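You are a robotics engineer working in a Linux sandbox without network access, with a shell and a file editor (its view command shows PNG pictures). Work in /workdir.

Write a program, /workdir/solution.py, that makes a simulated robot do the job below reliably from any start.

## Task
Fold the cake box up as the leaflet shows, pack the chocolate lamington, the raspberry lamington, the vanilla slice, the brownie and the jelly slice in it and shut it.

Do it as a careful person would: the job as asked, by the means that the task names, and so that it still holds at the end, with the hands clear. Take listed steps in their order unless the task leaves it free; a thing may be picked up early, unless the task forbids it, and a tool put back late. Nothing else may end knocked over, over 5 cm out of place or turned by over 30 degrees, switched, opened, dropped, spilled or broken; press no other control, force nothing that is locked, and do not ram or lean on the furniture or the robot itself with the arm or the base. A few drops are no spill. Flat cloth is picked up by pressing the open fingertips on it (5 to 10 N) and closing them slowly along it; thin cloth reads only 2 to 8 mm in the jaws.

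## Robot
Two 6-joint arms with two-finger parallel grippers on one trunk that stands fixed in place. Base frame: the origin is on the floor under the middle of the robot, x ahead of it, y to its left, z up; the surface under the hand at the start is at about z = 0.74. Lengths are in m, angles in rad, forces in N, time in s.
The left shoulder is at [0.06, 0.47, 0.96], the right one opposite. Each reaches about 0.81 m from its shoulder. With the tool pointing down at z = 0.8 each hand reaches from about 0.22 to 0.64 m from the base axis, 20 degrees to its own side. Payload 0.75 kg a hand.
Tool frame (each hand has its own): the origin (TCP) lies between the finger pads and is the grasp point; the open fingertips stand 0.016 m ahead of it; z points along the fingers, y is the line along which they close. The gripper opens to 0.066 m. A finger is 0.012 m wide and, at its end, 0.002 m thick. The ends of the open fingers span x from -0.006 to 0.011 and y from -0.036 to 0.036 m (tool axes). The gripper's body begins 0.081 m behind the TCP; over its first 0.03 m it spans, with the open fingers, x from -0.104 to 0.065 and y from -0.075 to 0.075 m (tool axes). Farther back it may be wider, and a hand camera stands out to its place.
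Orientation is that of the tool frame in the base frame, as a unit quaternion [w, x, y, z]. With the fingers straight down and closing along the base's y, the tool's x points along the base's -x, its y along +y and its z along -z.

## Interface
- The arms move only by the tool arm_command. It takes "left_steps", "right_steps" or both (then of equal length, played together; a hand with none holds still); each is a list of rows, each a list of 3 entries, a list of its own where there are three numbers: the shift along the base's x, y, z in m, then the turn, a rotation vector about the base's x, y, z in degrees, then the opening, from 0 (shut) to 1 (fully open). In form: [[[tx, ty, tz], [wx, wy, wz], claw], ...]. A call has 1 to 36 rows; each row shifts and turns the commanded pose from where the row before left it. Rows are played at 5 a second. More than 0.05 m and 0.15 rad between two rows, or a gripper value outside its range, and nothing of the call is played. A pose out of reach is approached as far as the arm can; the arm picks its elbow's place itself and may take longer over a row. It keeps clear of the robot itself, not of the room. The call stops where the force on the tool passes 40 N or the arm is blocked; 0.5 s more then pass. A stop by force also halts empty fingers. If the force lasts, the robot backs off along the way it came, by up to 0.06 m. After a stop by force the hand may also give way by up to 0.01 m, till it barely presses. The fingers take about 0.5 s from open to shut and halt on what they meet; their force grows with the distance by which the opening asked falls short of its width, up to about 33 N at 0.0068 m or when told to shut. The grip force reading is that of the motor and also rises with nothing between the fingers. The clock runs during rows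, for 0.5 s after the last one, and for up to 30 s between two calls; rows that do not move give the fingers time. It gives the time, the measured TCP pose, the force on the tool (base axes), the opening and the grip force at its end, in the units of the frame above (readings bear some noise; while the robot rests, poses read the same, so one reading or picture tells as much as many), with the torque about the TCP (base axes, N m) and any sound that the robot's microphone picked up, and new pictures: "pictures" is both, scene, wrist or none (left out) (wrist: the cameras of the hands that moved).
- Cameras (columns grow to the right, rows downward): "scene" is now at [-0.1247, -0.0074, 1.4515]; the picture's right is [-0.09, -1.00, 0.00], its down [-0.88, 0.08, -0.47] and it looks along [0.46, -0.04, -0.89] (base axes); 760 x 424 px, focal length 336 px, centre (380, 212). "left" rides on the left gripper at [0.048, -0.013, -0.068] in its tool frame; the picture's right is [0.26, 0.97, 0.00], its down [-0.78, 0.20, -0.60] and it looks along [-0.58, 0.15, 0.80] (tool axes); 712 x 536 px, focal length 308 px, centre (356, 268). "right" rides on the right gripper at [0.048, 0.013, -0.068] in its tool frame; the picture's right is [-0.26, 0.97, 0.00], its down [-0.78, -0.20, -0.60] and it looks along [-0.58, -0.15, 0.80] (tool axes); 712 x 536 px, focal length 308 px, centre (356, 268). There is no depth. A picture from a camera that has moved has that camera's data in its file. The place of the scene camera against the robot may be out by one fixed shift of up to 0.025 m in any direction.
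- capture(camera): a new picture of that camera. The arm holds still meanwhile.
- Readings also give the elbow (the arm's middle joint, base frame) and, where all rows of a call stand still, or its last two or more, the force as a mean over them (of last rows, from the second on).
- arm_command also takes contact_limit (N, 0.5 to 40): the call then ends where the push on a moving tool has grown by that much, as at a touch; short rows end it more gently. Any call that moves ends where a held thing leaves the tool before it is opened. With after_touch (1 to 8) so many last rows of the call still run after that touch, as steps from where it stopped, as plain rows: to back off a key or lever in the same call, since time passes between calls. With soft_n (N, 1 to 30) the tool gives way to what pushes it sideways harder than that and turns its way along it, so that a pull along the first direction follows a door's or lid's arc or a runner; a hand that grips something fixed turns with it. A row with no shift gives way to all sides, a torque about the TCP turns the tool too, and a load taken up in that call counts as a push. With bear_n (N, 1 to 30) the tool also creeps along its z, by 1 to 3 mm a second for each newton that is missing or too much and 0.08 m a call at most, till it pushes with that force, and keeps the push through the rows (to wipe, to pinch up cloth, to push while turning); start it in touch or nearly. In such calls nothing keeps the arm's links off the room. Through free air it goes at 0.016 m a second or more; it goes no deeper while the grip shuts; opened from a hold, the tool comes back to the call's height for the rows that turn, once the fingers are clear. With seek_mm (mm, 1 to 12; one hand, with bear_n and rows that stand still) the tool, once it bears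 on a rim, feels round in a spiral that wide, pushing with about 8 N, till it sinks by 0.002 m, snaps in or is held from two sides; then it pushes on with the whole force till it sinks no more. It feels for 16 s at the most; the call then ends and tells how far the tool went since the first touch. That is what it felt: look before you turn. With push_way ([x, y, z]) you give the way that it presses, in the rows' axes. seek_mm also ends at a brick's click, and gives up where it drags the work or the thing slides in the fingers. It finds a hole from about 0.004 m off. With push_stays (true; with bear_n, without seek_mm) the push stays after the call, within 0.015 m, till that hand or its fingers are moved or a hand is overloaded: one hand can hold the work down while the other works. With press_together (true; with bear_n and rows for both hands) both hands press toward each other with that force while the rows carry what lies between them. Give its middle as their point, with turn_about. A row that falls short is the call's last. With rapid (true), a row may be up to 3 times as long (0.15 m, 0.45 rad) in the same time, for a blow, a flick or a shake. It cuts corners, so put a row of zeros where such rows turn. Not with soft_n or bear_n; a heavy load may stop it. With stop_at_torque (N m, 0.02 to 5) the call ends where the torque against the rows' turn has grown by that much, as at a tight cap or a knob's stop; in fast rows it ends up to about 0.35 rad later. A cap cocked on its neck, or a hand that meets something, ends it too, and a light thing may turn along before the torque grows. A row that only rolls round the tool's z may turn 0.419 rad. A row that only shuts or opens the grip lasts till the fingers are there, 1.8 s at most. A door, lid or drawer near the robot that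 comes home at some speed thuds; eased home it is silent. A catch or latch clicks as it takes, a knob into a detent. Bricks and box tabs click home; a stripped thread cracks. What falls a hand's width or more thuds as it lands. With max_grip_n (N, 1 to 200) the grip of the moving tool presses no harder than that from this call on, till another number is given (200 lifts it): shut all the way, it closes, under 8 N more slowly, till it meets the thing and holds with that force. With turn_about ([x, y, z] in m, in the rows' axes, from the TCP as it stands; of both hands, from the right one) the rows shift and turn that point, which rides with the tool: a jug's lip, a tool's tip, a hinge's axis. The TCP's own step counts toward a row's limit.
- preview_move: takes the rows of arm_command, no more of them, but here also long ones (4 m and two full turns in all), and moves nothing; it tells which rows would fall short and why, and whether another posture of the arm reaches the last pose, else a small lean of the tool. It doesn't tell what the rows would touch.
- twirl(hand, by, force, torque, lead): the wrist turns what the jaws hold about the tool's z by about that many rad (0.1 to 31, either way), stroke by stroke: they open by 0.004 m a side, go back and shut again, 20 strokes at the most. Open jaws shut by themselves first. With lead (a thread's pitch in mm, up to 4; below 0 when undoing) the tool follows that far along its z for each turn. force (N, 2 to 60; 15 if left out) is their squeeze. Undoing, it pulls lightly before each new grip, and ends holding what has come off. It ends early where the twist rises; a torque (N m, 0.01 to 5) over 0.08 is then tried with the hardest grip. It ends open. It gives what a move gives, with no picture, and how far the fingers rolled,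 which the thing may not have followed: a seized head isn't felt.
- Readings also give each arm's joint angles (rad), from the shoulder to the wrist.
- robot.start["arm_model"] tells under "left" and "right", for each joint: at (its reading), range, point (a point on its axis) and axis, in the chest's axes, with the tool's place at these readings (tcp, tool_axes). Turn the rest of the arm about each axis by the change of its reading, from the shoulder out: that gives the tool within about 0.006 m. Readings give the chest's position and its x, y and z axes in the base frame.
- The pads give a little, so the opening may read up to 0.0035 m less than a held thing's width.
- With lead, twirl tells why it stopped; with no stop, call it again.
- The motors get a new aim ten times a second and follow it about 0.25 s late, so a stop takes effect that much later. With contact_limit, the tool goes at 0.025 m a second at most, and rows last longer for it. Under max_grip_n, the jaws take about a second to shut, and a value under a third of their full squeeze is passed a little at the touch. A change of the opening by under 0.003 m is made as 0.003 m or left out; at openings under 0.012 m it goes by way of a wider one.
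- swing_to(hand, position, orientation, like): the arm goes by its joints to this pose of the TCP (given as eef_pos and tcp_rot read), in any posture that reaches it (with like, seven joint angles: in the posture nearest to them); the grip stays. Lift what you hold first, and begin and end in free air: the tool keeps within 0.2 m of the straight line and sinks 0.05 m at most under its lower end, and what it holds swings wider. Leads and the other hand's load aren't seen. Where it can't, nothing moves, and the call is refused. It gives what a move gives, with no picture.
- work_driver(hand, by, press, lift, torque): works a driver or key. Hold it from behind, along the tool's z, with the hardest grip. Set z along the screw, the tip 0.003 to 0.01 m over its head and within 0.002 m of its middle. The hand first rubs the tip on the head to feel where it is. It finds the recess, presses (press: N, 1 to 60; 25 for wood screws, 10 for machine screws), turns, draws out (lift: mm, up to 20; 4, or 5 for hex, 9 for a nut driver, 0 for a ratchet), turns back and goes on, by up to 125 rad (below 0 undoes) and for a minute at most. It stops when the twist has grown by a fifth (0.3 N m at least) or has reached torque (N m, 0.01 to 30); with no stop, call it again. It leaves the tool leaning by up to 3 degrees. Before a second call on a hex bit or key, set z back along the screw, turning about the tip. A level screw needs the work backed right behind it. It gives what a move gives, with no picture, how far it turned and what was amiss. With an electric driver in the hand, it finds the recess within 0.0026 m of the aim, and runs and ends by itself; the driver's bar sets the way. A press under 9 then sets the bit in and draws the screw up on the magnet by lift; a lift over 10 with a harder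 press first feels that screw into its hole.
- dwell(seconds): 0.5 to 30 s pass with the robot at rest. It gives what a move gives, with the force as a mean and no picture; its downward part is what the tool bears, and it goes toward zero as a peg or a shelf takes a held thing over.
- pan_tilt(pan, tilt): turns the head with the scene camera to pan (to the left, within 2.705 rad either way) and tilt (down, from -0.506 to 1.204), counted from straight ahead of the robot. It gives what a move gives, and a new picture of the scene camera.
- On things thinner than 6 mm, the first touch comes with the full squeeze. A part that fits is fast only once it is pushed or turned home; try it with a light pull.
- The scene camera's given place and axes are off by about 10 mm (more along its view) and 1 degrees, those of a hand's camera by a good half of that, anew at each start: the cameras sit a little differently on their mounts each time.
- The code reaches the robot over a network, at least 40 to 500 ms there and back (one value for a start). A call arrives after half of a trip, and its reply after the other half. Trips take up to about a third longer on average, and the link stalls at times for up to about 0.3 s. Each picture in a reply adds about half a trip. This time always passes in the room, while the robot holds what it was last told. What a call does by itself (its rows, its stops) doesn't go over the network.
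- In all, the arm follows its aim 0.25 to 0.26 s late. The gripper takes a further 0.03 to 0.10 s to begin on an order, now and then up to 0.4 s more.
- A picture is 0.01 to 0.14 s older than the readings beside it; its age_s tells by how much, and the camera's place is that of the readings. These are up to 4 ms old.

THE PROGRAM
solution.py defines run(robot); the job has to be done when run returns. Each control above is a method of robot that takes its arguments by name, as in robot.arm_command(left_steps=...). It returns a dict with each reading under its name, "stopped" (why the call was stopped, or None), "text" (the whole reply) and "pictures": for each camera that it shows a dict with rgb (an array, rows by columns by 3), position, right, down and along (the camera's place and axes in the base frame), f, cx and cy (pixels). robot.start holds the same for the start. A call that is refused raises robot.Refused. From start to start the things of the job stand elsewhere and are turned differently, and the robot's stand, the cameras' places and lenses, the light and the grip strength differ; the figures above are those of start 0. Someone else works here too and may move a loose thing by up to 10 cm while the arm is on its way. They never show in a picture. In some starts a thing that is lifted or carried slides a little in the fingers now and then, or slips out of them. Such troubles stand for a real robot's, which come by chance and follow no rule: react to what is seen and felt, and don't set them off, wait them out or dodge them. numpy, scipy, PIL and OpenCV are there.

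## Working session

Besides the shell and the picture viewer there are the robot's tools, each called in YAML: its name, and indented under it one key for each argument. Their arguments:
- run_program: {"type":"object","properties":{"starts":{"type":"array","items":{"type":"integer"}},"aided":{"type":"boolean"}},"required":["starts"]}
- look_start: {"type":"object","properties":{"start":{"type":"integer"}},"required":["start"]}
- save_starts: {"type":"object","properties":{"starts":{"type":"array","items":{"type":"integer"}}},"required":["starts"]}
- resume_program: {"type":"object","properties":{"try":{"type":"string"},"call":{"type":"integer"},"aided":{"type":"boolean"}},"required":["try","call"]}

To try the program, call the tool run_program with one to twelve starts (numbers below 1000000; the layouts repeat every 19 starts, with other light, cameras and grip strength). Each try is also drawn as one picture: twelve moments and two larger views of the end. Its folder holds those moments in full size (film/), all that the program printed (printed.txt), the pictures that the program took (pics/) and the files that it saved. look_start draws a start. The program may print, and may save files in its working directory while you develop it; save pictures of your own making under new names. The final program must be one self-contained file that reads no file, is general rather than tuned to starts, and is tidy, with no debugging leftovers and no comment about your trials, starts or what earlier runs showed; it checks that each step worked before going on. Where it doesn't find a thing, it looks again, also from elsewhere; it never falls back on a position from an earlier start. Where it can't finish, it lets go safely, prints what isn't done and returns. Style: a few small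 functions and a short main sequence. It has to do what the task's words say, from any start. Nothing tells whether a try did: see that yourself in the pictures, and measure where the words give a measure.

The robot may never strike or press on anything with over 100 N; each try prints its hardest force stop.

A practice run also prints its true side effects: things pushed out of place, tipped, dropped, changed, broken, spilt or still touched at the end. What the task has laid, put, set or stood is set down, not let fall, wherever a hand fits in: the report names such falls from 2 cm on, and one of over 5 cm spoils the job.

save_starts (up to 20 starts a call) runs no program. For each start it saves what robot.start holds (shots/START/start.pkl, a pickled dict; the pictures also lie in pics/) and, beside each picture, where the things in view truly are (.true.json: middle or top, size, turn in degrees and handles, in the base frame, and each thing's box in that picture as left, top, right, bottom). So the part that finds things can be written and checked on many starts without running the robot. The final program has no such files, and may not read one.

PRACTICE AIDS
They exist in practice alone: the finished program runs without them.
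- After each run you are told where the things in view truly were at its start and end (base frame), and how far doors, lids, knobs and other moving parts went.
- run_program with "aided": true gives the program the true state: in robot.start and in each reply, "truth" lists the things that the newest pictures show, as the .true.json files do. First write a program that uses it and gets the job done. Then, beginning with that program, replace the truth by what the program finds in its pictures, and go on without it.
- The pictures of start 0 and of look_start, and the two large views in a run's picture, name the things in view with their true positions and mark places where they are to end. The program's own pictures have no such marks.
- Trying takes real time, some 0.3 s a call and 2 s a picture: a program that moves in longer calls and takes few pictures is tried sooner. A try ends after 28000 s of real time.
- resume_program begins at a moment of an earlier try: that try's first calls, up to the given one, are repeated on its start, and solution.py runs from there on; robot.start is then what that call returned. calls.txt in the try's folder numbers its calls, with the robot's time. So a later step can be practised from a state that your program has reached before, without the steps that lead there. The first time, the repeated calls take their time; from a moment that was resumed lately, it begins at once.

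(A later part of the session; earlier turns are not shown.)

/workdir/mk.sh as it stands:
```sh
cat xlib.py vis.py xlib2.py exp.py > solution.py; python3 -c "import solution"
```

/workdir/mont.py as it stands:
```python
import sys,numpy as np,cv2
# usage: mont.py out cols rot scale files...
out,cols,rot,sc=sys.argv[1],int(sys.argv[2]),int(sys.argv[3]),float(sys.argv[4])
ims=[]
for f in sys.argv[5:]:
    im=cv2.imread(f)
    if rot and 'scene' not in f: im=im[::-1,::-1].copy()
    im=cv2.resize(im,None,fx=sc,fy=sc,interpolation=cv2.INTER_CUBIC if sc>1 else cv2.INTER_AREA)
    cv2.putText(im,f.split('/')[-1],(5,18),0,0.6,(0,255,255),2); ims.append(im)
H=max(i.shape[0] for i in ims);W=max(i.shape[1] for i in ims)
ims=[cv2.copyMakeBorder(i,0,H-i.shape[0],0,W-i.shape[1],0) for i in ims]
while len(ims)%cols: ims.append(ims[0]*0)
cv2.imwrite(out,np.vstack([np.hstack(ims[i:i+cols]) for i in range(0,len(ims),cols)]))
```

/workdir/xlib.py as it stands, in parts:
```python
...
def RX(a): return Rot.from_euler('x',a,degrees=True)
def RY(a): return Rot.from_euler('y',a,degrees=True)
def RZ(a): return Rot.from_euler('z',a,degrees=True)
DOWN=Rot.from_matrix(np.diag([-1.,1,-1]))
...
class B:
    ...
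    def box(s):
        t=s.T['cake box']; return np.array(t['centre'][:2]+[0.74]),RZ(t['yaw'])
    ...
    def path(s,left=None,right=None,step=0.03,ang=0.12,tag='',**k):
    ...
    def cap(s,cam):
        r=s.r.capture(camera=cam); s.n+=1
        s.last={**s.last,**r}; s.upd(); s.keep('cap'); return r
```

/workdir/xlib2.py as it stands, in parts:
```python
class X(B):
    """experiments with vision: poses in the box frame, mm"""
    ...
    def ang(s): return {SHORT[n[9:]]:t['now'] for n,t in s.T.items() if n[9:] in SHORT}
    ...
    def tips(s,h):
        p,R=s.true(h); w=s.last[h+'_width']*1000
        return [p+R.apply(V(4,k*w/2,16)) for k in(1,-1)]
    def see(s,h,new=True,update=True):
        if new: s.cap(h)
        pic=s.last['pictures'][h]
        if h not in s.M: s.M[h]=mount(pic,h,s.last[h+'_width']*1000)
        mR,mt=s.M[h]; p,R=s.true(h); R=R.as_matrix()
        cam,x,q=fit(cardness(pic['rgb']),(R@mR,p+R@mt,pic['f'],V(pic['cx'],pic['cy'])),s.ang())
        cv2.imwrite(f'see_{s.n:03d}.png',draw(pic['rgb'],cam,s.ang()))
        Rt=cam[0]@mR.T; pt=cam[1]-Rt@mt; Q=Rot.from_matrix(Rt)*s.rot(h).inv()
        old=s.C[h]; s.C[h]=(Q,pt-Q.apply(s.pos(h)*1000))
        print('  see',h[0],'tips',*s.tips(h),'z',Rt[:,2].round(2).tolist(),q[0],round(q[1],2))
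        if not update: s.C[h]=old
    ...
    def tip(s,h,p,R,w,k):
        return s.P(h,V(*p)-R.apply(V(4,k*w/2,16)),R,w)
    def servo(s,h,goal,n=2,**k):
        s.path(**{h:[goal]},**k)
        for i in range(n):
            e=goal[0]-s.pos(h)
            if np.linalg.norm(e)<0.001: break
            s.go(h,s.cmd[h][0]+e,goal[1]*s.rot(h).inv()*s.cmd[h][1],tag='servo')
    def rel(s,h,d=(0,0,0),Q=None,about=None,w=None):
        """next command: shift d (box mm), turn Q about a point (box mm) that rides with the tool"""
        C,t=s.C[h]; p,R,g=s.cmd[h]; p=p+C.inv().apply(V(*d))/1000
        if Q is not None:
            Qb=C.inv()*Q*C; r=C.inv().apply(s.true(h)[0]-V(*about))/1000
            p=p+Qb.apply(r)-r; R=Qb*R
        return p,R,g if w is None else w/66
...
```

```bash
cd /workdir && python3 mont.py a.png 2 1 0.9 runs/012_start16/see_0{13,15,31,33}.png; ls runs/012_start16 runs/012_start16/film
```

```text
runs/012_start16:
calls.txt
film
film.png
pics
printed.txt
see_002.png
see_006.png
see_013.png
see_015.png
see_018.png
see_020.png
see_024.png
see_031.png
see_033.png
see_036.png
solution.py

runs/012_start16/film:
00_0s.png
01_5s.png
02_11s.png
03_11s.png
04_18s.png
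05_23s.png
06_29s.png
07_34s.png
08_44s.png
09_44s.png
10_50s.png
11_52s.png
```

```bash
cd /workdir && cat > exp.py <<'E'
def run(robot):
    b=X(robot); h='left'
    def Rt(a): return RY(a)*RZ(-90)*DOWN   # +y finger is the far one (+x)
    for edge,y,grip,press in((144.5,0,20,14),(144.5,0,28,15)):
        b.quiet=1; tilt=2
        b.path(left=[b.tip(h,(edge+5,y,60),Rt(tilt),66,1)]); b.see(h)
        b.servo(h,b.tip(h,(edge+3.5,y,10),Rt(tilt),66,1)); b.see(h)
        b.servo(h,b.tip(h,(edge+2.,y,5),Rt(tilt),66,1)); b.quiet=0
        b.path(left=[b.rel(h,(0,0,-press))],step=.004,tag='press')
        b.path(left=[b.rel(h,w=58)],tag='close',max_grip_n=200)
        b.path(left=[b.rel(h,w=0)],tag='close',max_grip_n=12)
        for i in range(7):
            b.path(left=[b.rel(h,(0,0,0),RY(-4),b.tips(h)[1],w=0)],ang=.04,tag='tilt',max_grip_n=12 if i<1 else grip)
            if b.last['left_width']<0.04: break
        b.path(left=[b.rel(h,w=66)],tag='open')
        b.quiet=1
        b.path(left=[b.rel(h,(0,0,50),w=66)],tag='up')
        b.see(h); print(b.ang())
E
sh mk.sh
```

```text
(no output)
```

run_program:
  starts: [16]
  aided: true

```text
start 16: the program ran to its end; ended at 44 s after 33 calls; force stops 0; side effects: none; picture: runs/013_start16/film.png
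truly, at the start (base frame, m): cake box middle [0.343, 0.17, 0.741], turned 9.0 degrees; chocolate lamington middle [0.384, -0.314, 0.764], turned -17.0 degrees; cake box inside top [0.343, 0.171, 0.743], turned 9.0 degrees; raspberry lamington middle [0.458, -0.336, 0.764], turned -17.0 degrees; vanilla slice middle [0.408, -0.232, 0.763], turned -17.0 degrees; brownie middle [0.482, -0.255, 0.762], turned -17.0 degrees; jelly slice middle [0.456, -0.153, 0.763], turned -17.0 degrees; cake box front wall middle [0.363, 0.048, 0.741], turned to -0.0 degrees (shut 90.0, open 0.0); cake box wall top middle [0.368, 0.018, 0.741], turned to -0.0 degrees (shut 90.0, open 0.0); cake board middle [0.445, -0.243, 0.745], turned -17.0 degrees; cake box inner wall middle [0.372, -0.011, 0.741], turned to -0.0 degrees (shut 90.0, open 0.0); cake box left front ear middle [0.246, 0.03, 0.741], turned to -0.0 degrees (shut 90.0, open 0.0); cake box right front ear middle [0.479, 0.068, 0.741], turned to -0.0 degrees (shut 90.0, open 0.0); cake box left side middle [0.227, 0.151, 0.741], turned to 0.0 degrees (shut 90.0, open 0.0); cake box right side middle [0.46, 0.189, 0.741], turned to 0.0 degrees (shut 90.0, open 0.0); cake box back wall middle [0.324, 0.291, 0.741], turned to -0.0 degrees (shut 90.0, open 0.0)
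truly, at the end (base frame, m): cake box middle [0.313, 0.168, 0.742], turned 8.0 degrees; chocolate lamington middle [0.384, -0.314, 0.764], turned -17.0 degrees; cake box inside top [0.313, 0.17, 0.743], turned 8.0 degrees; raspberry lamington middle [0.458, -0.336, 0.764], turned -17.0 degrees; vanilla slice middle [0.408, -0.232, 0.763], turned -17.0 degrees; brownie middle [0.482, -0.255, 0.762], turned -17.0 degrees; jelly slice middle [0.456, -0.153, 0.763], turned -17.0 degrees; cake box right side middle [0.43, 0.184, 0.742], turned to 0.0 degrees (shut 90.0, open 0.0); cake box right front ear middle [0.446, 0.063, 0.742], turned to 0.1 degrees (shut 90.0, open 0.0); cake box right back ear middle [0.414, 0.305, 0.742], turned to 0.1 degrees (shut 90.0, open 0.0); cake box front wall middle [0.329, 0.046, 0.742], turned to 0.0 degrees (shut 90.0, open 0.0); cake box back wall middle [0.296, 0.291, 0.742], turned to -0.0 degrees (shut 90.0, open 0.0); leaflet middle [0.664, 0.236, 0.873], turned -101.0 degrees; cake box wall top middle [0.333, 0.017, 0.742], turned to -0.0 degrees (shut 90.0, open 0.0); cake box inner wall middle [0.337, -0.013, 0.742], turned to 0.0 degrees (shut 90.0, open 0.0); cake box right lid wing middle [0.387, 0.425, 0.742], turned to 0.0 degrees (shut 90.0, open 0.0)
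truly, parts that move: cake box front wall turns from 90 (shut) to 0 (open) degrees: -0 at the start, -0 to -0 on the way, 0 at the end; cake box wall top turns from 90 (shut) to 0 (open) degrees: -0 at the start, -0 to -0 on the way, -0 at the end; cake box inner wall turns from 90 (shut) to 0 (open) degrees: -0 at the start, -0 to -0 on the way, 0 at the end; cake box left front ear turns from 90 (shut) to 0 (open) degrees: -0 at the start, -0 to -0 on the way, -0 at the end; cake box right front ear turns from 90 (shut) to 0 (open) degrees: -0 at the start, -0 to 0.1 on the way, 0.1 at the end; cake box left side turns from 90 (shut) to 0 (open) degrees: 0 at the start, 0 to 0 on the way, 0 at the end; cake box right side turns from 90 (shut) to 0 (open) degrees: 0 at the start, 0 to 4.5 on the way, 0 at the end; cake box back wall turns from 90 (shut) to 0 (open) degrees: -0 at the start, -0 to -0 on the way, -0 at the end
  see l tips [148.5   5.   63.8] [82.8  9.2 70. ] z [-0.09, 0.05, -0.99] 74 0.15
  see l tips [148.4   1.6   9.3] [82.3  1.5 11.7] z [-0.04, 0.01, -1.0] 69 0.19
10 press l: [147.5  -0.    1.4] [81.4  0.1  3.6] e[-1.4 -0.4 16.5] F[-4  4 18] w66.1 g0 box[0 0 1] y9 t0 
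11 close l: [144.8  -0.8   1.7] [83.8 -0.7  3.6] e[-1.5 -1.2 16.7] F[-4  5 21] w61.0 g10 box[ 2 -1  1] y9 t0 
12 close l: [145.   -1.2   1.7] [84.2 -1.1  3.5] e[-1.2 -1.6 16.6] F[-4  5 20] w60.8 g12 box[ 2 -1  1] y9 t0 
13 tilt l: [144.4  -1.7   6. ] [83.8 -1.4  4.1] e[-1.6 -2.  16.9] F[-3  4 23] w60.7 g11 box[ 2 -1  1] y9 t0 RS=4.5
14 tilt l: [131.6  -5.2   8.8] [92.5 -4.8  4.6] e[-3.6 -5.4 16.5] F[-4  3 19] w39.4 g2 box[ 7 -4  1] y9 t0 
15 open l: [156.7  -4.4  13.4] [92.  -5.   4.7] e[ 8.3 -4.8 18.9] F[ 3 -2 15] w65.2 g0 box[ 7 -3  1] y9 t0 
  see l tips [142.8   6.   35.7] [77.   5.9 29.3] z [0.1, 0.03, -0.99] 70 0.16
{'FW': 0.0, 'WT': 0.0, 'IW': 0.0, 'LFE': -0.0, 'RFE': 0.1, 'LS': 0.0, 'RS': 0.3, 'BW': 0.0, 'RBE': 0.0}
  see l tips [143.6   2.5  63.4] [77.6  3.  67.9] z [-0.07, -0.01, -1.0] 71 0.18
  see l tips [151.1  -2.    9.2] [85.  -1.9 11.4] z [-0.03, 0.0, -1.0] 57 0.23
27 press l: [147.   -0.1   2.1] [80.9  0.1  3.6] e[-3.2  3.4  8.8] F[-4  4 17] w66.1 g0 box[ 4 -2  1] y9 t0 
28 close l: [143.9  -1.6   2.3] [84.8 -1.4  3.6] e[-2.8  2.   8.9] F[-4  5 12] w59.2 g4 box[ 4 -3  1] y9 t0 
29 close l: [121.1  -2.5   3.7] [121.1  -2.5   3.7] e[3.8 1.2 9.7] F[ 3 -1 11] w0.0 g10 box[-8 -1  1] y8 t0 
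30 tilt l: [120.6  -2.9   4. ] [120.6  -2.9   4. ] e[ 3.3  0.7 10. ] F[ 3 -1 12] w0.0 g9 box[-8 -1  1] y8 t0 
31 open l: [159.5  -1.2   8.5] [94.4 -1.7  4.2] e[ 9.6  2.2 12.4] F[ 7 -4  9] w65.2 g0 box[-28   2   1] y8 t0 
  see l tips [147.1  -1.9  38.1] [81.3 -1.  33.9] z [0.06, 0.0, -1.0] 7 0.41
{'FW': 0.0, 'WT': -0.0, 'IW': 0.0, 'LFE': -0.0, 'RFE': 0.1, 'LS': 0.0, 'RS': 0.0, 'BW': -0.0, 'RBE': 0.1, 'RW': 0.0}
```

```bash
cd /workdir && python3 - <<'E'
s=open('xlib2.py').read()
s+='''    def reframe(s):
        """follow the true box; the hands' corrections stay as they are in the world"""
        c0,R0=s.frame; c1,R1=s.box(); s.frame=(c1,R1)
        for h,(Q,t) in s.C.items(): s.C[h]=(R1.inv()*R0*Q,R1.inv().apply(R0.apply(t)+(c0-c1)*1000))
'''
s=s.replace("print('  see',h[0]","if not getattr(s,'quiet',0): print('  see',h[0]")
open('xlib2.py','w').write(s)
E
cat > exp.py <<'E'
def run(robot):
    b=X(robot); h='left'; b.quiet=1
    def Rt(a): return RY(a)*RZ(-90)*DOWN   # +y finger is the far one (+x)
    edge=144.5
    for tilt,grip,press in((2,5,12),(2,7,12),(4,7,14),(4,9,14),(4,5,14),(6,7,14)):
        b.reframe()
        b.path(left=[b.tip(h,(edge+5,0,60),Rt(tilt),66,1)]); b.see(h)
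        b.servo(h,b.tip(h,(edge+3.5,0,10),Rt(tilt),66,1)); b.see(h)
        b.servo(h,b.tip(h,(edge+2.,0,5),Rt(tilt),66,1))
        b.path(left=[b.rel(h,(0,0,-press))],step=.004,tag='press'); o=f'{tilt,grip,press} {b.tips(h)[0]}{b.tips(h)[1]} Fz{b.last["left_force"][2]:.0f}'
        b.path(left=[b.rel(h,w=59)],tag='close',max_grip_n=200)
        st=lambda: f' ({b.last["left_width"]*1000:.1f} g{b.last["left_grasp_force"]:.0f} F{b.last["left_force"][2]:.0f} {b.ang()["RS"]:.1f})'
        o+=st()
        b.path(left=[b.rel(h,w=0)],tag='close',max_grip_n=grip); o+=st()
        for i in range(9):
            b.path(left=[b.rel(h,(0,0,0),RY(-4),b.tips(h)[1],w=0)],ang=.04,tag='tilt'); o+=st()
            if b.last['left_width']<0.045: break
        b.path(left=[b.rel(h,(0,0,8))]); b.path(left=[b.rel(h,(0,0,20),w=66)],tag='open')
        b.path(left=[b.rel(h,(0,0,30),w=66)],tag='up')
        print(o,b.ang()['RS'])
        if b.ang()['RS']>3: break
E
sh mk.sh
```

```text
(no output)
```

run_program:
  starts: [16]
  aided: true

```text
start 16: the program ran to its end; ended at 134 s after 98 calls; force stops 0; side effects: none; picture: runs/014_start16/film.png
truly, at the start (base frame, m): cake box middle [0.343, 0.17, 0.741], turned 9.0 degrees; chocolate lamington middle [0.384, -0.314, 0.764], turned -17.0 degrees; cake box inside top [0.343, 0.171, 0.743], turned 9.0 degrees; raspberry lamington middle [0.458, -0.336, 0.764], turned -17.0 degrees; vanilla slice middle [0.408, -0.232, 0.763], turned -17.0 degrees; brownie middle [0.482, -0.255, 0.762], turned -17.0 degrees; jelly slice middle [0.456, -0.153, 0.763], turned -17.0 degrees; cake box front wall middle [0.363, 0.048, 0.741], turned to -0.0 degrees (shut 90.0, open 0.0); cake box wall top middle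 [0.368, 0.018, 0.741], turned to -0.0 degrees (shut 90.0, open 0.0); cake board middle [0.445, -0.243, 0.745], turned -17.0 degrees; cake box inner wall middle [0.372, -0.011, 0.741], turned to -0.0 degrees (shut 90.0, open 0.0); cake box left front ear middle [0.246, 0.03, 0.741], turned to -0.0 degrees (shut 90.0, open 0.0); cake box right front ear middle [0.479, 0.068, 0.741], turned to -0.0 degrees (shut 90.0, open 0.0); cake box left side middle [0.227, 0.151, 0.741], turned to 0.0 degrees (shut 90.0, open 0.0); cake box right side middle [0.46, 0.189, 0.741], turned to 0.0 degrees (shut 90.0, open 0.0); cake box back wall middle [0.324, 0.291, 0.741], turned to -0.0 degrees (shut 90.0, open 0.0)
truly, at the end (base frame, m): cake box middle [0.324, 0.171, 0.742], turned 4.0 degrees; chocolate lamington middle [0.384, -0.314, 0.764], turned -17.0 degrees; cake box inside top [0.323, 0.173, 0.743], turned 4.0 degrees; raspberry lamington middle [0.458, -0.336, 0.764], turned -17.0 degrees; vanilla slice middle [0.408, -0.232, 0.763], turned -17.0 degrees; brownie middle [0.482, -0.255, 0.762], turned -17.0 degrees; jelly slice middle [0.456, -0.153, 0.763], turned -17.0 degrees; cake box right side middle [0.441, 0.18, 0.742], turned to -0.0 degrees (shut 90.0, open 0.0); cake box right back ear middle [0.433, 0.302, 0.742], turned to 0.1 degrees (shut 90.0, open 0.0); cake box right front ear middle [0.45, 0.057, 0.742], turned to 0.0 degrees (shut 90.0, open 0.0); cake box back wall middle [0.315, 0.294, 0.742], turned to -0.0 degrees (shut 90.0, open 0.0); cake box front wall middle [0.332, 0.048, 0.742], turned to 0.0 degrees (shut 90.0, open 0.0); leaflet middle [0.664, 0.236, 0.873], turned -101.0 degrees; cake box wall top middle [0.334, 0.019, 0.742],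 turned to 0.0 degrees (shut 90.0, open 0.0); cake box inner wall middle [0.336, -0.011, 0.742], turned to 0.0 degrees (shut 90.0, open 0.0); cake box right lid wing middle [0.414, 0.423, 0.742], turned to 0.0 degrees (shut 90.0, open 0.0)
truly, parts that move: cake box front wall turns from 90 (shut) to 0 (open) degrees: -0 at the start, -0 to -0 on the way, 0 at the end; cake box wall top turns from 90 (shut) to 0 (open) degrees: -0 at the start, -0 to -0 on the way, 0 at the end; cake box inner wall turns from 90 (shut) to 0 (open) degrees: -0 at the start, -0 to -0 on the way, 0 at the end; cake box left front ear turns from 90 (shut) to 0 (open) degrees: -0 at the start, -0 to -0 on the way, -0 at the end; cake box right front ear turns from 90 (shut) to 0 (open) degrees: -0 at the start, -0 to -0 on the way, 0 at the end; cake box left side turns from 90 (shut) to 0 (open) degrees: 0 at the start, 0 to 0 on the way, 0 at the end; cake box right side turns from 90 (shut) to 0 (open) degrees: 0 at the start, 0 to 4.7 on the way, -0 at the end; cake box back wall turns from 90 (shut) to 0 (open) degrees: -0 at the start, -0 to -0 on the way, -0 at the end
(2, 5, 12) [146.6   1.6   1.3][80.6  1.8  4. ] Fz16 (61.0 g6 F16 0.2) (61.0 g6 F16 0.3) (51.8 g2 F14 1.3) (35.6 g2 F16 1.3) 1.3
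(2, 7, 12) [147.9  -1.9   1.8][81.8 -1.8  3.5] Fz5 (59.6 g2 F8 1.0) (56.3 g5 F8 1.4) (56.3 g4 F11 4.7) (42.7 g0 F1 0.2) 0.2
(4, 7, 14) [147.4  -0.3   1. ][82.5 -0.7  4.9] Fz12 (58.3 g0 F11 0.2) (52.0 g5 F11 0.1) (51.8 g5 F14 3.6) (40.3 g1 F13 0.6) 0.1
(4, 9, 14) [146.8   0.9  -0.3][81.7  0.3  3.9] Fz14 (58.3 g0 F12 0.1) (48.2 g6 F10 0.0) (48.2 g6 F15 3.4) (38.2 g1 F14 -0.0) 0.0
(4, 5, 14) [145.5   1.9   0.9][81.3  1.1  5.1] Fz19 (58.1 g0 F19 0.0) (50.0 g5 F16 -0.0) (50.2 g5 F18 2.6) (39.8 g2 F18 0.0) 0.0
(6, 7, 14) [149.6   0.4   1.2][84.1  0.2  7.3] Fz6 (58.3 g0 F6 -0.0) (25.4 g7 F6 -0.0) (25.4 g7 F9 -0.0) -0.0
```

```bash
cd /workdir && grep -l "IW=1" runs/*/printed.txt; grep -B6 -A3 "IW=1[0-9]" runs/009*/printed.txt runs/007*/printed.txt | cut -c1-300 | head -40
```

```text
runs/007_start16/printed.txt
runs/009_start16/printed.txt
runs/009_start16/printed.txt-1 (0, -5, 8) r: p[  35.6 -187.6   60. ] e[-0.   6.7 -1.2] F[  5.8 -11.5  -1.3] w66.1 box[2.9 5.6 1. ] y10 t0 IW=9.5 WT=9.1
runs/009_start16/printed.txt:2 (0, -5, 8) r: p[  34.2 -183.    76.9] e[-1.4 16.3  7.7] F[12.2 -3.4 -2.6] w66.1 box[3.9 5.5 1. ] y10 t0 IW=12.3 WT=12.4 FW=5.9
runs/009_start16/printed.txt-3 (0, 0, 8) r: p[  -2.8 -151.8   79.9] e[-38.4  47.5   2.7] F[ 4.2  3.3 -4. ] w66.1 box[3.9 5.5 1. ] y10 t0 WT=-0.3 IW=-0.3 FW=0.8
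runs/009_start16/printed.txt-4 (0, 0, 8) r: p[  -2.8 -152.4   88.1] e[-38.4  46.9   2.9] F[ 2.7  4.  -4.9] w66.1 box[3.9 5.5 1. ] y10 t0 WT=-0.3 IW=-0.3 FW=0.8
runs/009_start16/printed.txt-5 (0, 5, 8) r: p[  -3.3 -149.7   93.1] e[-38.9  44.6  -0.1] F[-0.1  0.3 -4.9] w66.1 box[3.9 5.5 1. ] y10 t0 WT=-0.3 FW=0.8 IW=-0.3
```

```bash
cd /workdir && cat > exp.py <<'E'
def run(robot):
    b=X(robot); h='left'; b.quiet=1
    def Rt(a): return RX(a)*DOWN   # -y finger is the outer one; a>0 leans outward
    for tilt,grip,press in((2,7,14),(2,9,14),(2,7,14),(2,11,14)):
        b.reframe()
        b.path(left=[b.tip(h,(112,-157,60),Rt(tilt),66,-1)]); b.see(h)
        b.servo(h,b.tip(h,(112,-155.5,10),Rt(tilt),66,-1)); b.see(h)
        b.servo(h,b.tip(h,(112,-154,5),Rt(tilt),66,-1))
        b.path(left=[b.rel(h,(0,0,-press))],step=.004,tag='press'); o=f'{tilt,grip,press} {b.tips(h)[0]}{b.tips(h)[1]} Fz{b.last["left_force"][2]:.0f}'
        b.path(left=[b.rel(h,w=61)],tag='close',max_grip_n=200)
        st=lambda: f' ({b.last["left_width"]*1000:.1f} g{b.last["left_grasp_force"]:.0f} F{b.last["left_force"][2]:.0f} {b.ang()["RFE"]:.1f} {b.ang()["RS"]:.0f})'
        o+=st()
        b.path(left=[b.rel(h,w=0)],tag='close',max_grip_n=grip); o+=st()
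        for i in range(9):
            b.path(left=[b.rel(h,(0,0,0),RX(-5),b.tips(h)[0],w=0)],ang=.04,tag='tilt'); o+=st()
            if b.last['left_width']<0.045: break
        b.cap(h)
        b.path(left=[b.rel(h,(0,0,5))]); b.path(left=[b.rel(h,(0,0,10),w=66)],tag='open')
        b.path(left=[b.rel(h,(0,20,40),w=66)],tag='up')
        print(o,b.ang()['RFE'])
        if b.ang()['RFE']>3: break
E
sh mk.sh
```

```text
(no output)
```

run_program:
  starts: [16]
  aided: true

```text
start 16: the program ran to its end; ended at 89 s after 68 calls; force stops 0; side effects: none; picture: runs/015_start16/film.png
truly, at the start (base frame, m): cake box middle [0.343, 0.17, 0.741], turned 9.0 degrees; chocolate lamington middle [0.384, -0.314, 0.764], turned -17.0 degrees; cake box inside top [0.343, 0.171, 0.743], turned 9.0 degrees; raspberry lamington middle [0.458, -0.336, 0.764], turned -17.0 degrees; vanilla slice middle [0.408, -0.232, 0.763], turned -17.0 degrees; brownie middle [0.482, -0.255, 0.762], turned -17.0 degrees; jelly slice middle [0.456, -0.153, 0.763], turned -17.0 degrees; cake box front wall middle [0.363, 0.048, 0.741], turned to -0.0 degrees (shut 90.0, open 0.0); cake box wall top middle [0.368, 0.018, 0.741], turned to -0.0 degrees (shut 90.0, open 0.0); cake board middle [0.445, -0.243, 0.745], turned -17.0 degrees; cake box inner wall middle [0.372, -0.011, 0.741], turned to -0.0 degrees (shut 90.0, open 0.0); cake box left front ear middle [0.246, 0.03, 0.741], turned to -0.0 degrees (shut 90.0, open 0.0); cake box right front ear middle [0.479, 0.068, 0.741], turned to -0.0 degrees (shut 90.0, open 0.0); cake box left side middle [0.227, 0.151, 0.741], turned to 0.0 degrees (shut 90.0, open 0.0); cake box right side middle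 [0.46, 0.189, 0.741], turned to 0.0 degrees (shut 90.0, open 0.0); cake box back wall middle [0.324, 0.291, 0.741], turned to -0.0 degrees (shut 90.0, open 0.0)
truly, at the end (base frame, m): cake box middle [0.344, 0.17, 0.742], turned 10.0 degrees; chocolate lamington middle [0.384, -0.314, 0.764], turned -17.0 degrees; cake box inside top [0.344, 0.172, 0.743], turned 10.0 degrees; raspberry lamington middle [0.458, -0.336, 0.764], turned -17.0 degrees; vanilla slice middle [0.408, -0.232, 0.763], turned -17.0 degrees; brownie middle [0.482, -0.255, 0.762], turned -17.0 degrees; jelly slice middle [0.456, -0.153, 0.763], turned -17.0 degrees; cake box right front ear middle [0.482, 0.071, 0.742], turned to 0.0 degrees (shut 90.0, open 0.0); cake box right side middle [0.46, 0.191, 0.742], turned to -0.0 degrees (shut 90.0, open 0.0); cake box front wall middle [0.366, 0.049, 0.742], turned to 0.0 degrees (shut 90.0, open 0.0); cake box wall top middle [0.371, 0.019, 0.742], turned to 0.0 degrees (shut 90.0, open 0.0); cake box inner wall middle [0.376, -0.01, 0.742], turned to 0.0 degrees (shut 90.0, open 0.0); cake box right back ear middle [0.438, 0.312, 0.742], turned to 0.0 degrees (shut 90.0, open 0.0); leaflet middle [0.664, 0.236, 0.873], turned -101.0 degrees; cake box left front ear middle [0.25, 0.028, 0.742], turned to 0.0 degrees (shut 90.0, open 0.0); cake box back wall middle [0.322, 0.291, 0.742], turned to -0.0 degrees (shut 90.0, open 0.0)
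truly, parts that move: cake box front wall turns from 90 (shut) to 0 (open) degrees: -0 at the start, -0 to -0 on the way, 0 at the end; cake box wall top turns from 90 (shut) to 0 (open) degrees: -0 at the start, -0 to -0 on the way, 0 at the end; cake box inner wall turns from 90 (shut) to 0 (open) degrees: -0 at the start, -0 to -0 on the way, 0 at the end; cake box left front ear turns from 90 (shut) to 0 (open) degrees: -0 at the start, -0 to -0 on the way, 0 at the end; cake box right front ear turns from 90 (shut) to 0 (open) degrees: -0 at the start, -0 to 0.7 on the way, 0 at the end; cake box left side turns from 90 (shut) to 0 (open) degrees: 0 at the start, 0 to 0 on the way, 0 at the end; cake box right side turns from 90 (shut) to 0 (open) degrees: 0 at the start, 0 to 0 on the way, -0 at the end; cake box back wall turns from 90 (shut) to 0 (open) degrees: -0 at the start, -0 to -0 on the way, -0 at the end
(2, 7, 14) [113.9 -90.2   4. ][ 114.4 -156.3    2.3] Fz6 (61.4 g1 F7 0.1 -0) (59.9 g5 F10 0.5 -0) (44.3 g1 F6 0.4 -0) 0.0
(2, 9, 14) [113.7 -90.2   3.7][ 114.2 -156.3    1.7] Fz9 (61.4 g1 F9 0.0 -0) (50.4 g6 F7 0.0 -0) (40.7 g2 F10 0.0 -0) 0.1
(2, 7, 14) [114.1 -90.4   4. ][ 114.2 -156.5    2.2] Fz12 (61.7 g2 F11 0.1 -0) (59.2 g7 F13 0.7 -0) (43.9 g2 F15 0.6 -0) 0.6
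(2, 11, 14) [114.3 -91.2   3.7][ 115.  -157.3    2. ] Fz11 (61.9 g3 F15 0.0 -0) (57.4 g9 F11 0.0 -0) (42.1 g1 F17 -0.0 -0) 0.0
```

```bash
cd /workdir
python3 mont.py a.png 2 1 1.0 $(ls runs/015_start16/pics/*left.png | sed -n '2,5p')
```

```text
(no output)
```

View /workdir/a.png

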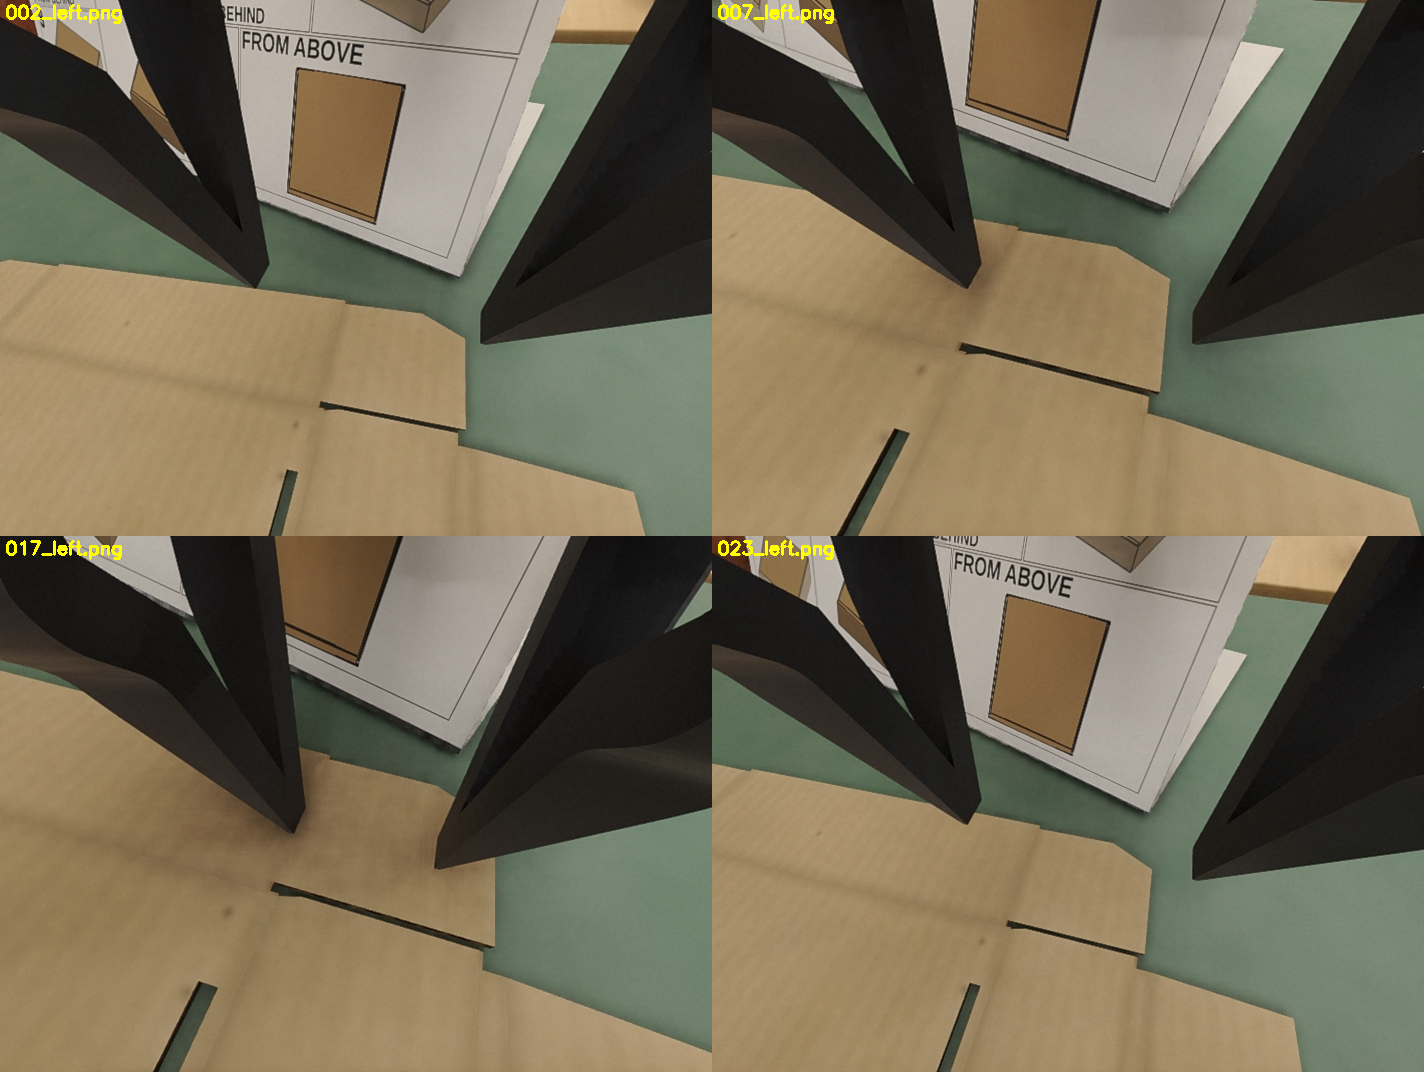

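```bash
cd /workdir && cat > exp.py <<'E'
def run(robot):
    b=X(robot); h='left'; r='right'; b.quiet=1
    def Rt(a): return RY(a)*RZ(-90)*DOWN   # +y finger is the far one (+x)
    Rr=RZ(-20)*RX(42)*DOWN
    b.path(left=[b.tip(h,(150,60,60),Rt(2),66,1)],right=[b.tip(r,(120,-175,60),Rr,40,-1)]); b.see(h); b.see(r)
    b.servo(r,b.tip(r,(122,-165,10),Rr,40,-1)); b.see(r)
    b.servo(r,b.tip(r,(124,-160,4),Rr,40,-1))
    b.servo(h,b.tip(h,(148,60,10),Rt(2),66,1)); b.see(h)
    b.servo(h,b.tip(h,(146.5,60,5),Rt(2),66,1)); b.quiet=0
    b.path(right=[b.rel(r,(0,0,-5))],step=.004,tag='rdown'); b.see(r)
    b.path(left=[b.rel(h,(0,0,-17))],step=.004,tag='press')
    b.path(left=[b.rel(h,w=60)],tag='close',max_grip_n=200)
    b.path(left=[b.rel(h,w=0)],tag='close',max_grip_n=11)
    for i in range(2): b.path(left=[b.rel(h,(0,0,0),RY(-3),b.tips(h)[1],w=0)],ang=.04,tag='tilt')
    b.see(r)
    b.path(right=[b.rel(r,(6,22,0))],step=.006,tag='wedge'); b.see(r)
    b.path(left=[b.rel(h,w=66)],tag='open'); b.path(left=[b.rel(h,(0,0,40))],tag='up')
    b.path(left=[b.tip(h,(75,50,30),Rt(0),10,1)]); b.path(left=[b.tip(h,(75,50,-6),Rt(0),10,1)],step=.01,tag='hold')
    for i in range(4):
        b.path(right=[b.rel(r,(2,8,6))],step=.006,tag='wedge')
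    b.cap(r)
    b.path(right=[b.rel(r,(-8,-45,0))],step=.01,tag='back'); b.cap(r)
E
sh mk.sh
```

```text
(no output)
```

run_program:
  starts: [16]
  aided: true

```text
start 16: the program ran to its end; ended at 44 s after 36 calls; force stops 0; side effects: slice box is still touched; picture: runs/016_start16/film.png
truly, at the start (base frame, m): cake box middle [0.343, 0.17, 0.741], turned 9.0 degrees; chocolate lamington middle [0.384, -0.314, 0.764], turned -17.0 degrees; cake box inside top [0.343, 0.171, 0.743], turned 9.0 degrees; raspberry lamington middle [0.458, -0.336, 0.764], turned -17.0 degrees; vanilla slice middle [0.408, -0.232, 0.763], turned -17.0 degrees; brownie middle [0.482, -0.255, 0.762], turned -17.0 degrees; jelly slice middle [0.456, -0.153, 0.763], turned -17.0 degrees; cake box front wall middle [0.363, 0.048, 0.741], turned to -0.0 degrees (shut 90.0, open 0.0); cake box wall top middle [0.368, 0.018, 0.741], turned to -0.0 degrees (shut 90.0, open 0.0); cake board middle [0.445, -0.243, 0.745], turned -17.0 degrees; cake box inner wall middle [0.372, -0.011, 0.741], turned to -0.0 degrees (shut 90.0, open 0.0); cake box left front ear middle [0.246, 0.03, 0.741], turned to -0.0 degrees (shut 90.0, open 0.0); cake box right front ear middle [0.479, 0.068, 0.741], turned to -0.0 degrees (shut 90.0, open 0.0); cake box left side middle [0.227, 0.151, 0.741], turned to 0.0 degrees (shut 90.0, open 0.0); cake box right side middle [0.46, 0.189, 0.741], turned to 0.0 degrees (shut 90.0, open 0.0); cake box back wall middle [0.324, 0.291, 0.741], turned to -0.0 degrees (shut 90.0, open 0.0)
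truly, at the end (base frame, m): cake box middle [0.351, 0.176, 0.741], turned 14.0 degrees; chocolate lamington middle [0.384, -0.314, 0.764], turned -17.0 degrees; cake box inside top [0.351, 0.177, 0.743], turned 14.0 degrees; raspberry lamington middle [0.458, -0.336, 0.764], turned -17.0 degrees; vanilla slice middle [0.408, -0.232, 0.763], turned -17.0 degrees; brownie middle [0.482, -0.255, 0.762], turned -17.0 degrees; jelly slice middle [0.456, -0.153, 0.763], turned -17.0 degrees; cake box right side middle [0.466, 0.204, 0.742], turned to 0.0 degrees (shut 90.0, open 0.0); cake box right front ear middle [0.495, 0.086, 0.742], turned to 0.0 degrees (shut 90.0, open 0.0); cake box right back ear middle [0.436, 0.323, 0.742], turned to 0.0 degrees (shut 90.0, open 0.0); cake box inner wall middle [0.395, -0.001, 0.742], turned to -0.0 degrees (shut 90.0, open 0.0); cake box wall top middle [0.388, 0.027, 0.742], turned to -0.0 degrees (shut 90.0, open 0.0); cake box back wall middle [0.321, 0.295, 0.741], turned to 0.0 degrees (shut 90.0, open 0.0); cake box front wall middle [0.381, 0.056, 0.742], turned to 0.0 degrees (shut 90.0, open 0.0); cake box left side middle [0.237, 0.147, 0.742], turned to 0.0 degrees (shut 90.0, open 0.0); cake box left back ear middle [0.207, 0.266, 0.742], turned to 0.0 degrees (shut 90.0, open 0.0)
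truly, parts that move: cake box front wall turns from 90 (shut) to 0 (open) degrees: -0 at the start, -0 to 0.1 on the way, 0 at the end; cake box wall top turns from 90 (shut) to 0 (open) degrees: -0 at the start, -0 to -0 on the way, -0 at the end; cake box inner wall turns from 90 (shut) to 0 (open) degrees: -0 at the start, -0 to -0 on the way, -0 at the end; cake box left front ear turns from 90 (shut) to 0 (open) degrees: -0 at the start, -0 to -0 on the way, -0 at the end; cake box right front ear turns from 90 (shut) to 0 (open) degrees: -0 at the start, -0 to 0.1 on the way, 0 at the end; cake box left side turns from 90 (shut) to 0 (open) degrees: 0 at the start, 0 to 0 on the way, 0 at the end; cake box right side turns from 90 (shut) to 0 (open) degrees: 0 at the start, 0 to 3.8 on the way, 0 at the end; cake box back wall turns from 90 (shut) to 0 (open) degrees: -0 at the start, -0 to 0.1 on the way, 0 at the end
16 rdown r: [ 134.6 -132.    26.9] [ 124.5 -160.2    0.3] e[-0.8 -4.6 -2.8] F[-5 -3  2] w40.0 g0 box[0 0 1] y9 t0 
  see r tips [ 134.4 -133.2   26.7] [ 124.6 -161.2   -0.1] z [0.23, 0.63, -0.74] 36 0.17
18 press l: [147.2  59.2   1.5] [81.1 59.5  3.6] e[-0.9  1.7 20.2] F[-9  9 29] w66.1 g0 box[0 0 1] y9 t0 
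19 close l: [144.3  58.3   1.4] [82.7 58.9  3.4] e[-1.6  0.9 20.1] F[-9 10 29] w61.7 g5 box[ 2 -1  1] y9 t0 
20 close l: [145.1  57.3   1.6] [83.7 57.9  3.4] e[-0.8  0.  20.2] F[-7  8 28] w61.4 g9 box[ 3 -1  1] y9 t0 
21 tilt l: [145.6  55.7   5.4] [84.2 56.7  4.1] e[-0.3 -1.4 20.8] F[-5  6 30] w61.4 g9 box[ 4 -3  1] y9 t0 RS=3.8
22 tilt l: [140.1  52.1   8.3] [88.1 53.4  4.2] e[-1.1 -4.8 20.7] F[-6  4 27] w52.2 g4 box[ 7 -4  1] y9 t0 
  see r tips [ 127.9 -126.3   26.7] [ 118.1 -154.4   -0.1] z [0.22, 0.63, -0.74] 37 0.19
24 wedge r: [ 153.8 -121.7   30.2] [ 143.4 -149.7    3.1] e[ 18.8 -21.5   0.2] F[ -8 -12   5] w40.3 g1 box[18 -9  1] y10 t0 
  see r tips [ 141.8 -125.3   28.3] [ 129.6 -152.8    1.5] z [0.23, 0.63, -0.75] 27 0.09
26 open l: [158.7  53.1  11.2] [93.9 52.8  4.6] e[10.9 -4.3 22.4] F[ 2  0 18] w65.2 g0 box[17 -9  1] y11 t0 
27 up l: [145.2  61.9  23.5] [79.2 62.3 19.6] e[-2.6  4.2 -4. ] F[ 4 -3 -4] w66.1 g0 box[15  4  2] y14 t0 
28  l: [93.1 54.1 28.2] [41.6 54.1 30.1] e[-2.1  3.8 -1. ] F[ 5 -3 -5] w51.5 g0 box[15  4  2] y14 t0 
29 hold l: [83.3 51.3  5.6] [58.8 51.3  6.1] e[ 1.4  1.4 11.9] F[-1  1  7] w24.5 g0 box[14  4  1] y14 t0 
30 wedge r: [ 128.3 -103.7   28.7] [ 116.6 -131.4    2.2] e[ 3.4 -8.3 -6.1] F[-12 -11   2] w40.1 g1 box[10  5  1] y14 t0 
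31 wedge r: [125.5 -93.1  35.2] [ 113.9 -120.7    8.8] e[-1.3 -5.8 -5.6] F[-11  -9   2] w40.0 g0 box[10  5  1] y14 t0 
32 wedge r: [125.7 -92.9  35.8] [ 114.  -120.6    9.3] e[ -3.1 -13.6 -11.1] F[-11  -8   2] w40.0 g0 box[10  5  1] y14 t0  |right hand out of reach, approached as far as the arm can: row 1 (row 1: joint 2 at its end (1 is at the shoulder); short by 0.006 m and 0.0 rad)
33 wedge r: [125.4 -90.7  38.4] [ 113.8 -118.3   11.9] e[ -5.4 -19.4 -14.4] F[-12 -10   2] w40.0 g0 box[10  5  1] y14 t0  |right hand out of reach, approached as far as the arm can: row 2 (row 2: joint 2 at its end (1 is at the shoulder); short by 0.006 m and 0.0 rad)
35 back r: [ 110.8 -131.2   25.3] [  99.1 -159.    -0.7] e[-11.8 -14.9 -27.2] F[ 9  8 -4] w39.8 g0 box[9 5 1] y14 t0
```

```bash
cd /workdir && cat > exp.py <<'E'
def run(robot):
    b=X(robot); h='left'; b.quiet=1
    def Rt(a): return RY(a)*RZ(-90)*DOWN   # +y finger is the far one (+x)
    edge=144.5
    for grip,press,seq,ang in((10,15,[3,0,0,0,1,1,1,1,1,1,1,1,1,1,1],.04),(10,15,[14,0,10],.04),(10,15,[14,0,10],.14),(7,15,[8,0,10],.14)):
        b.reframe(); tilt=2
        b.path(left=[b.tip(h,(edge+5,0,60),Rt(tilt),66,1)]); b.see(h)
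        b.servo(h,b.tip(h,(edge+3.5,0,10),Rt(tilt),66,1)); b.see(h)
        b.servo(h,b.tip(h,(edge+2.,0,5),Rt(tilt),66,1))
        b.path(left=[b.rel(h,(0,0,-press))],step=.004,tag='press'); o=f'{tilt,grip,press} {b.tips(h)[0]}{b.tips(h)[1]} Fz{b.last["left_force"][2]:.0f}'
        b.path(left=[b.rel(h,w=60)],tag='close',max_grip_n=200)
        st=lambda: f' ({b.last["left_width"]*1000:.1f} g{b.last["left_grasp_force"]:.0f} F{b.last["left_force"][2]:.0f} z{b.tips(h)[0][2]:.1f} {b.ang()["RS"]:.1f})'
        o+=st()
        b.path(left=[b.rel(h,w=0)],tag='close',max_grip_n=grip); o+=st()
        for a in seq:
            b.path(left=[b.rel(h,(0,0,0),RY(-a),b.tips(h)[1],w=0)],ang=ang,tag='tilt'); o+=st()
            if b.last['left_width']<0.052: break
        b.path(left=[b.rel(h,(0,0,8))]); b.path(left=[b.rel(h,(0,0,20),w=66)],tag='open')
        b.path(left=[b.rel(h,(0,0,30),w=66)],tag='up')
        print(o,b.ang()['RS'])
        if b.ang()['RS']>3: break
E
sh mk.sh
```

```text
(no output)
```

run_program:
  starts: [16]
  aided: true

```text
start 16: the program ran to its end; ended at 90 s after 65 calls; force stops 0; side effects: none; picture: runs/017_start16/film.png
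truly, at the start (base frame, m): cake box middle [0.343, 0.17, 0.741], turned 9.0 degrees; chocolate lamington middle [0.384, -0.314, 0.764], turned -17.0 degrees; cake box inside top [0.343, 0.171, 0.743], turned 9.0 degrees; raspberry lamington middle [0.458, -0.336, 0.764], turned -17.0 degrees; vanilla slice middle [0.408, -0.232, 0.763], turned -17.0 degrees; brownie middle [0.482, -0.255, 0.762], turned -17.0 degrees; jelly slice middle [0.456, -0.153, 0.763], turned -17.0 degrees; cake box front wall middle [0.363, 0.048, 0.741], turned to -0.0 degrees (shut 90.0, open 0.0); cake box wall top middle [0.368, 0.018, 0.741], turned to -0.0 degrees (shut 90.0, open 0.0); cake board middle [0.445, -0.243, 0.745], turned -17.0 degrees; cake box inner wall middle [0.372, -0.011, 0.741], turned to -0.0 degrees (shut 90.0, open 0.0); cake box left front ear middle [0.246, 0.03, 0.741], turned to -0.0 degrees (shut 90.0, open 0.0); cake box right front ear middle [0.479, 0.068, 0.741], turned to -0.0 degrees (shut 90.0, open 0.0); cake box left side middle [0.227, 0.151, 0.741], turned to 0.0 degrees (shut 90.0, open 0.0); cake box right side middle [0.46, 0.189, 0.741], turned to 0.0 degrees (shut 90.0, open 0.0); cake box back wall middle [0.324, 0.291, 0.741], turned to -0.0 degrees (shut 90.0, open 0.0)
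truly, at the end (base frame, m): cake box middle [0.364, 0.165, 0.742], turned 9.0 degrees; chocolate lamington middle [0.384, -0.314, 0.764], turned -17.0 degrees; cake box inside top [0.364, 0.166, 0.743], turned 9.0 degrees; raspberry lamington middle [0.458, -0.336, 0.764], turned -17.0 degrees; vanilla slice middle [0.408, -0.232, 0.763], turned -17.0 degrees; brownie middle [0.482, -0.255, 0.762], turned -17.0 degrees; jelly slice middle [0.456, -0.153, 0.763], turned -17.0 degrees; cake box right side middle [0.481, 0.183, 0.742], turned to 1.0 degrees (shut 90.0, open 0.0); cake box right back ear middle [0.462, 0.304, 0.742], turned to 0.0 degrees (shut 90.0, open 0.0); cake box right front ear middle [0.5, 0.062, 0.742], turned to 0.1 degrees (shut 90.0, open 0.0); cake box back wall middle [0.345, 0.287, 0.741], turned to -0.0 degrees (shut 90.0, open 0.0); cake box front wall middle [0.383, 0.043, 0.742], turned to 0.0 degrees (shut 90.0, open 0.0); leaflet middle [0.664, 0.236, 0.873], turned -101.0 degrees; cake box wall top middle [0.388, 0.013, 0.742], turned to -0.0 degrees (shut 90.0, open 0.0); cake box inner wall middle [0.392, -0.016, 0.742], turned to -0.0 degrees (shut 90.0, open 0.0); cake box left side middle [0.247, 0.146, 0.742], turned to 0.0 degrees (shut 90.0, open 0.0)
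truly, parts that move: cake box front wall turns from 90 (shut) to 0 (open) degrees: -0 at the start, -0 to -0 on the way, 0 at the end; cake box wall top turns from 90 (shut) to 0 (open) degrees: -0 at the start, -0 to -0 on the way, -0 at the end; cake box inner wall turns from 90 (shut) to 0 (open) degrees: -0 at the start, -0 to -0 on the way, -0 at the end; cake box left front ear turns from 90 (shut) to 0 (open) degrees: -0 at the start, -0 to -0 on the way, -0 at the end; cake box right front ear turns from 90 (shut) to 0 (open) degrees: -0 at the start, -0 to 0.1 on the way, 0.1 at the end; cake box left side turns from 90 (shut) to 0 (open) degrees: 0 at the start, 0 to 0 on the way, 0 at the end; cake box right side turns from 90 (shut) to 0 (open) degrees: 0 at the start, 0 to 1.1 on the way, 1 at the end; cake box back wall turns from 90 (shut) to 0 (open) degrees: -0 at the start, -0 to -0 on the way, -0 at the end
(2, 10, 15) [148.8  -2.4   2.5][82.7 -2.3  4. ] Fz12 (61.6 g5 F16 z2.8 0.2) (60.8 g8 F13 z2.8 0.1) (59.0 g2 F19 z5.8 1.1) (49.7 g2 F15 z5.9 1.1) 1.1
(2, 10, 15) [148.5  -1.4   2.1][82.7 -1.5  3.5] Fz14 (60.7 g1 F15 z2.2 1.0) (59.0 g9 F14 z2.2 1.0) (44.3 g1 F13 z14.9 0.3) 0.3
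(2, 10, 15) [147.9   1.5   2.3][81.8  1.3  4.1] Fz22 (62.3 g7 F20 z2.6 0.3) (62.3 g9 F19 z2.6 0.4) (46.1 g1 F19 z16.5 0.5) 0.5
(2, 7, 15) [147.2   0.1   1.7][81.1  0.8  3.6] Fz20 (62.1 g6 F21 z1.6 0.5) (61.9 g6 F20 z1.9 0.5) (49.0 g2 F18 z10.5 1.0) 1.0
```

```bash
cd /workdir && cat > exp.py <<'E'
def run(robot):
    b=X(robot); h='left'; r='right'; b.quiet=1
    def Rt(a): return RY(a)*RZ(-90)*DOWN   # +y finger is the far one (+x)
    Rr=RZ(-35)*RX(50)*DOWN
    for trial in range(5):
        b.reframe(); b.quiet=1
        b.path(left=[b.tip(h,(150,60,60),Rt(4),66,1)],right=[b.tip(r,(110,-175,60),Rr,40,-1)]); b.see(h); b.see(r)
        b.servo(h,b.tip(h,(148,60,10),Rt(4),66,1)); b.see(h)
        b.servo(h,b.tip(h,(146,60,5),Rt(4),66,1))
        b.path(left=[b.rel(h,(0,0,-16))],step=.004,tag='press')
        b.path(left=[b.rel(h,w=60)],tag='close',max_grip_n=200)
        b.path(left=[b.rel(h,w=0)],tag='close',max_grip_n=8); b.quiet=0
        b.path(left=[b.rel(h,(0,0,0),RY(-4),b.tips(h)[1],w=0)],ang=.04,tag='tilt')
        if b.ang()['RS']>2.8: break
        b.quiet=1
        b.path(left=[b.rel(h,(0,0,8))]); b.path(left=[b.rel(h,(0,0,20),w=66)],tag='open')
    b.reframe(); b.quiet=1
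    b.servo(r,b.tip(r,(112,-163,10),Rr,40,-1)); b.see(r)
    b.servo(r,b.tip(r,(115,-158,4),Rr,40,-1)); b.quiet=0
    b.path(right=[b.rel(r,(0,0,-6))],step=.004,tag='rdown'); b.see(r)
    for i in range(3): b.path(right=[b.rel(r,(4,8,0))],step=.006,tag='wedge')
    b.see(r)
    b.path(left=[b.rel(h,(0,0,8))]); b.path(left=[b.rel(h,(0,0,20),w=66)],tag='open')
    b.path(left=[b.tip(h,(75,50,30),Rt(0),66,1)]); b.path(left=[b.tip(h,(75,50,-6),Rt(0),66,1)],step=.01,tag='hold')
    for i in range(4):
        b.path(right=[b.rel(r,(2,6,7))],step=.006,tag='wedge')
    b.cap(r)
    b.path(right=[b.rel(r,(-20,-45,0))],step=.01,tag='back'); b.cap(r)
E
sh mk.sh
```

```text
(no output)
```

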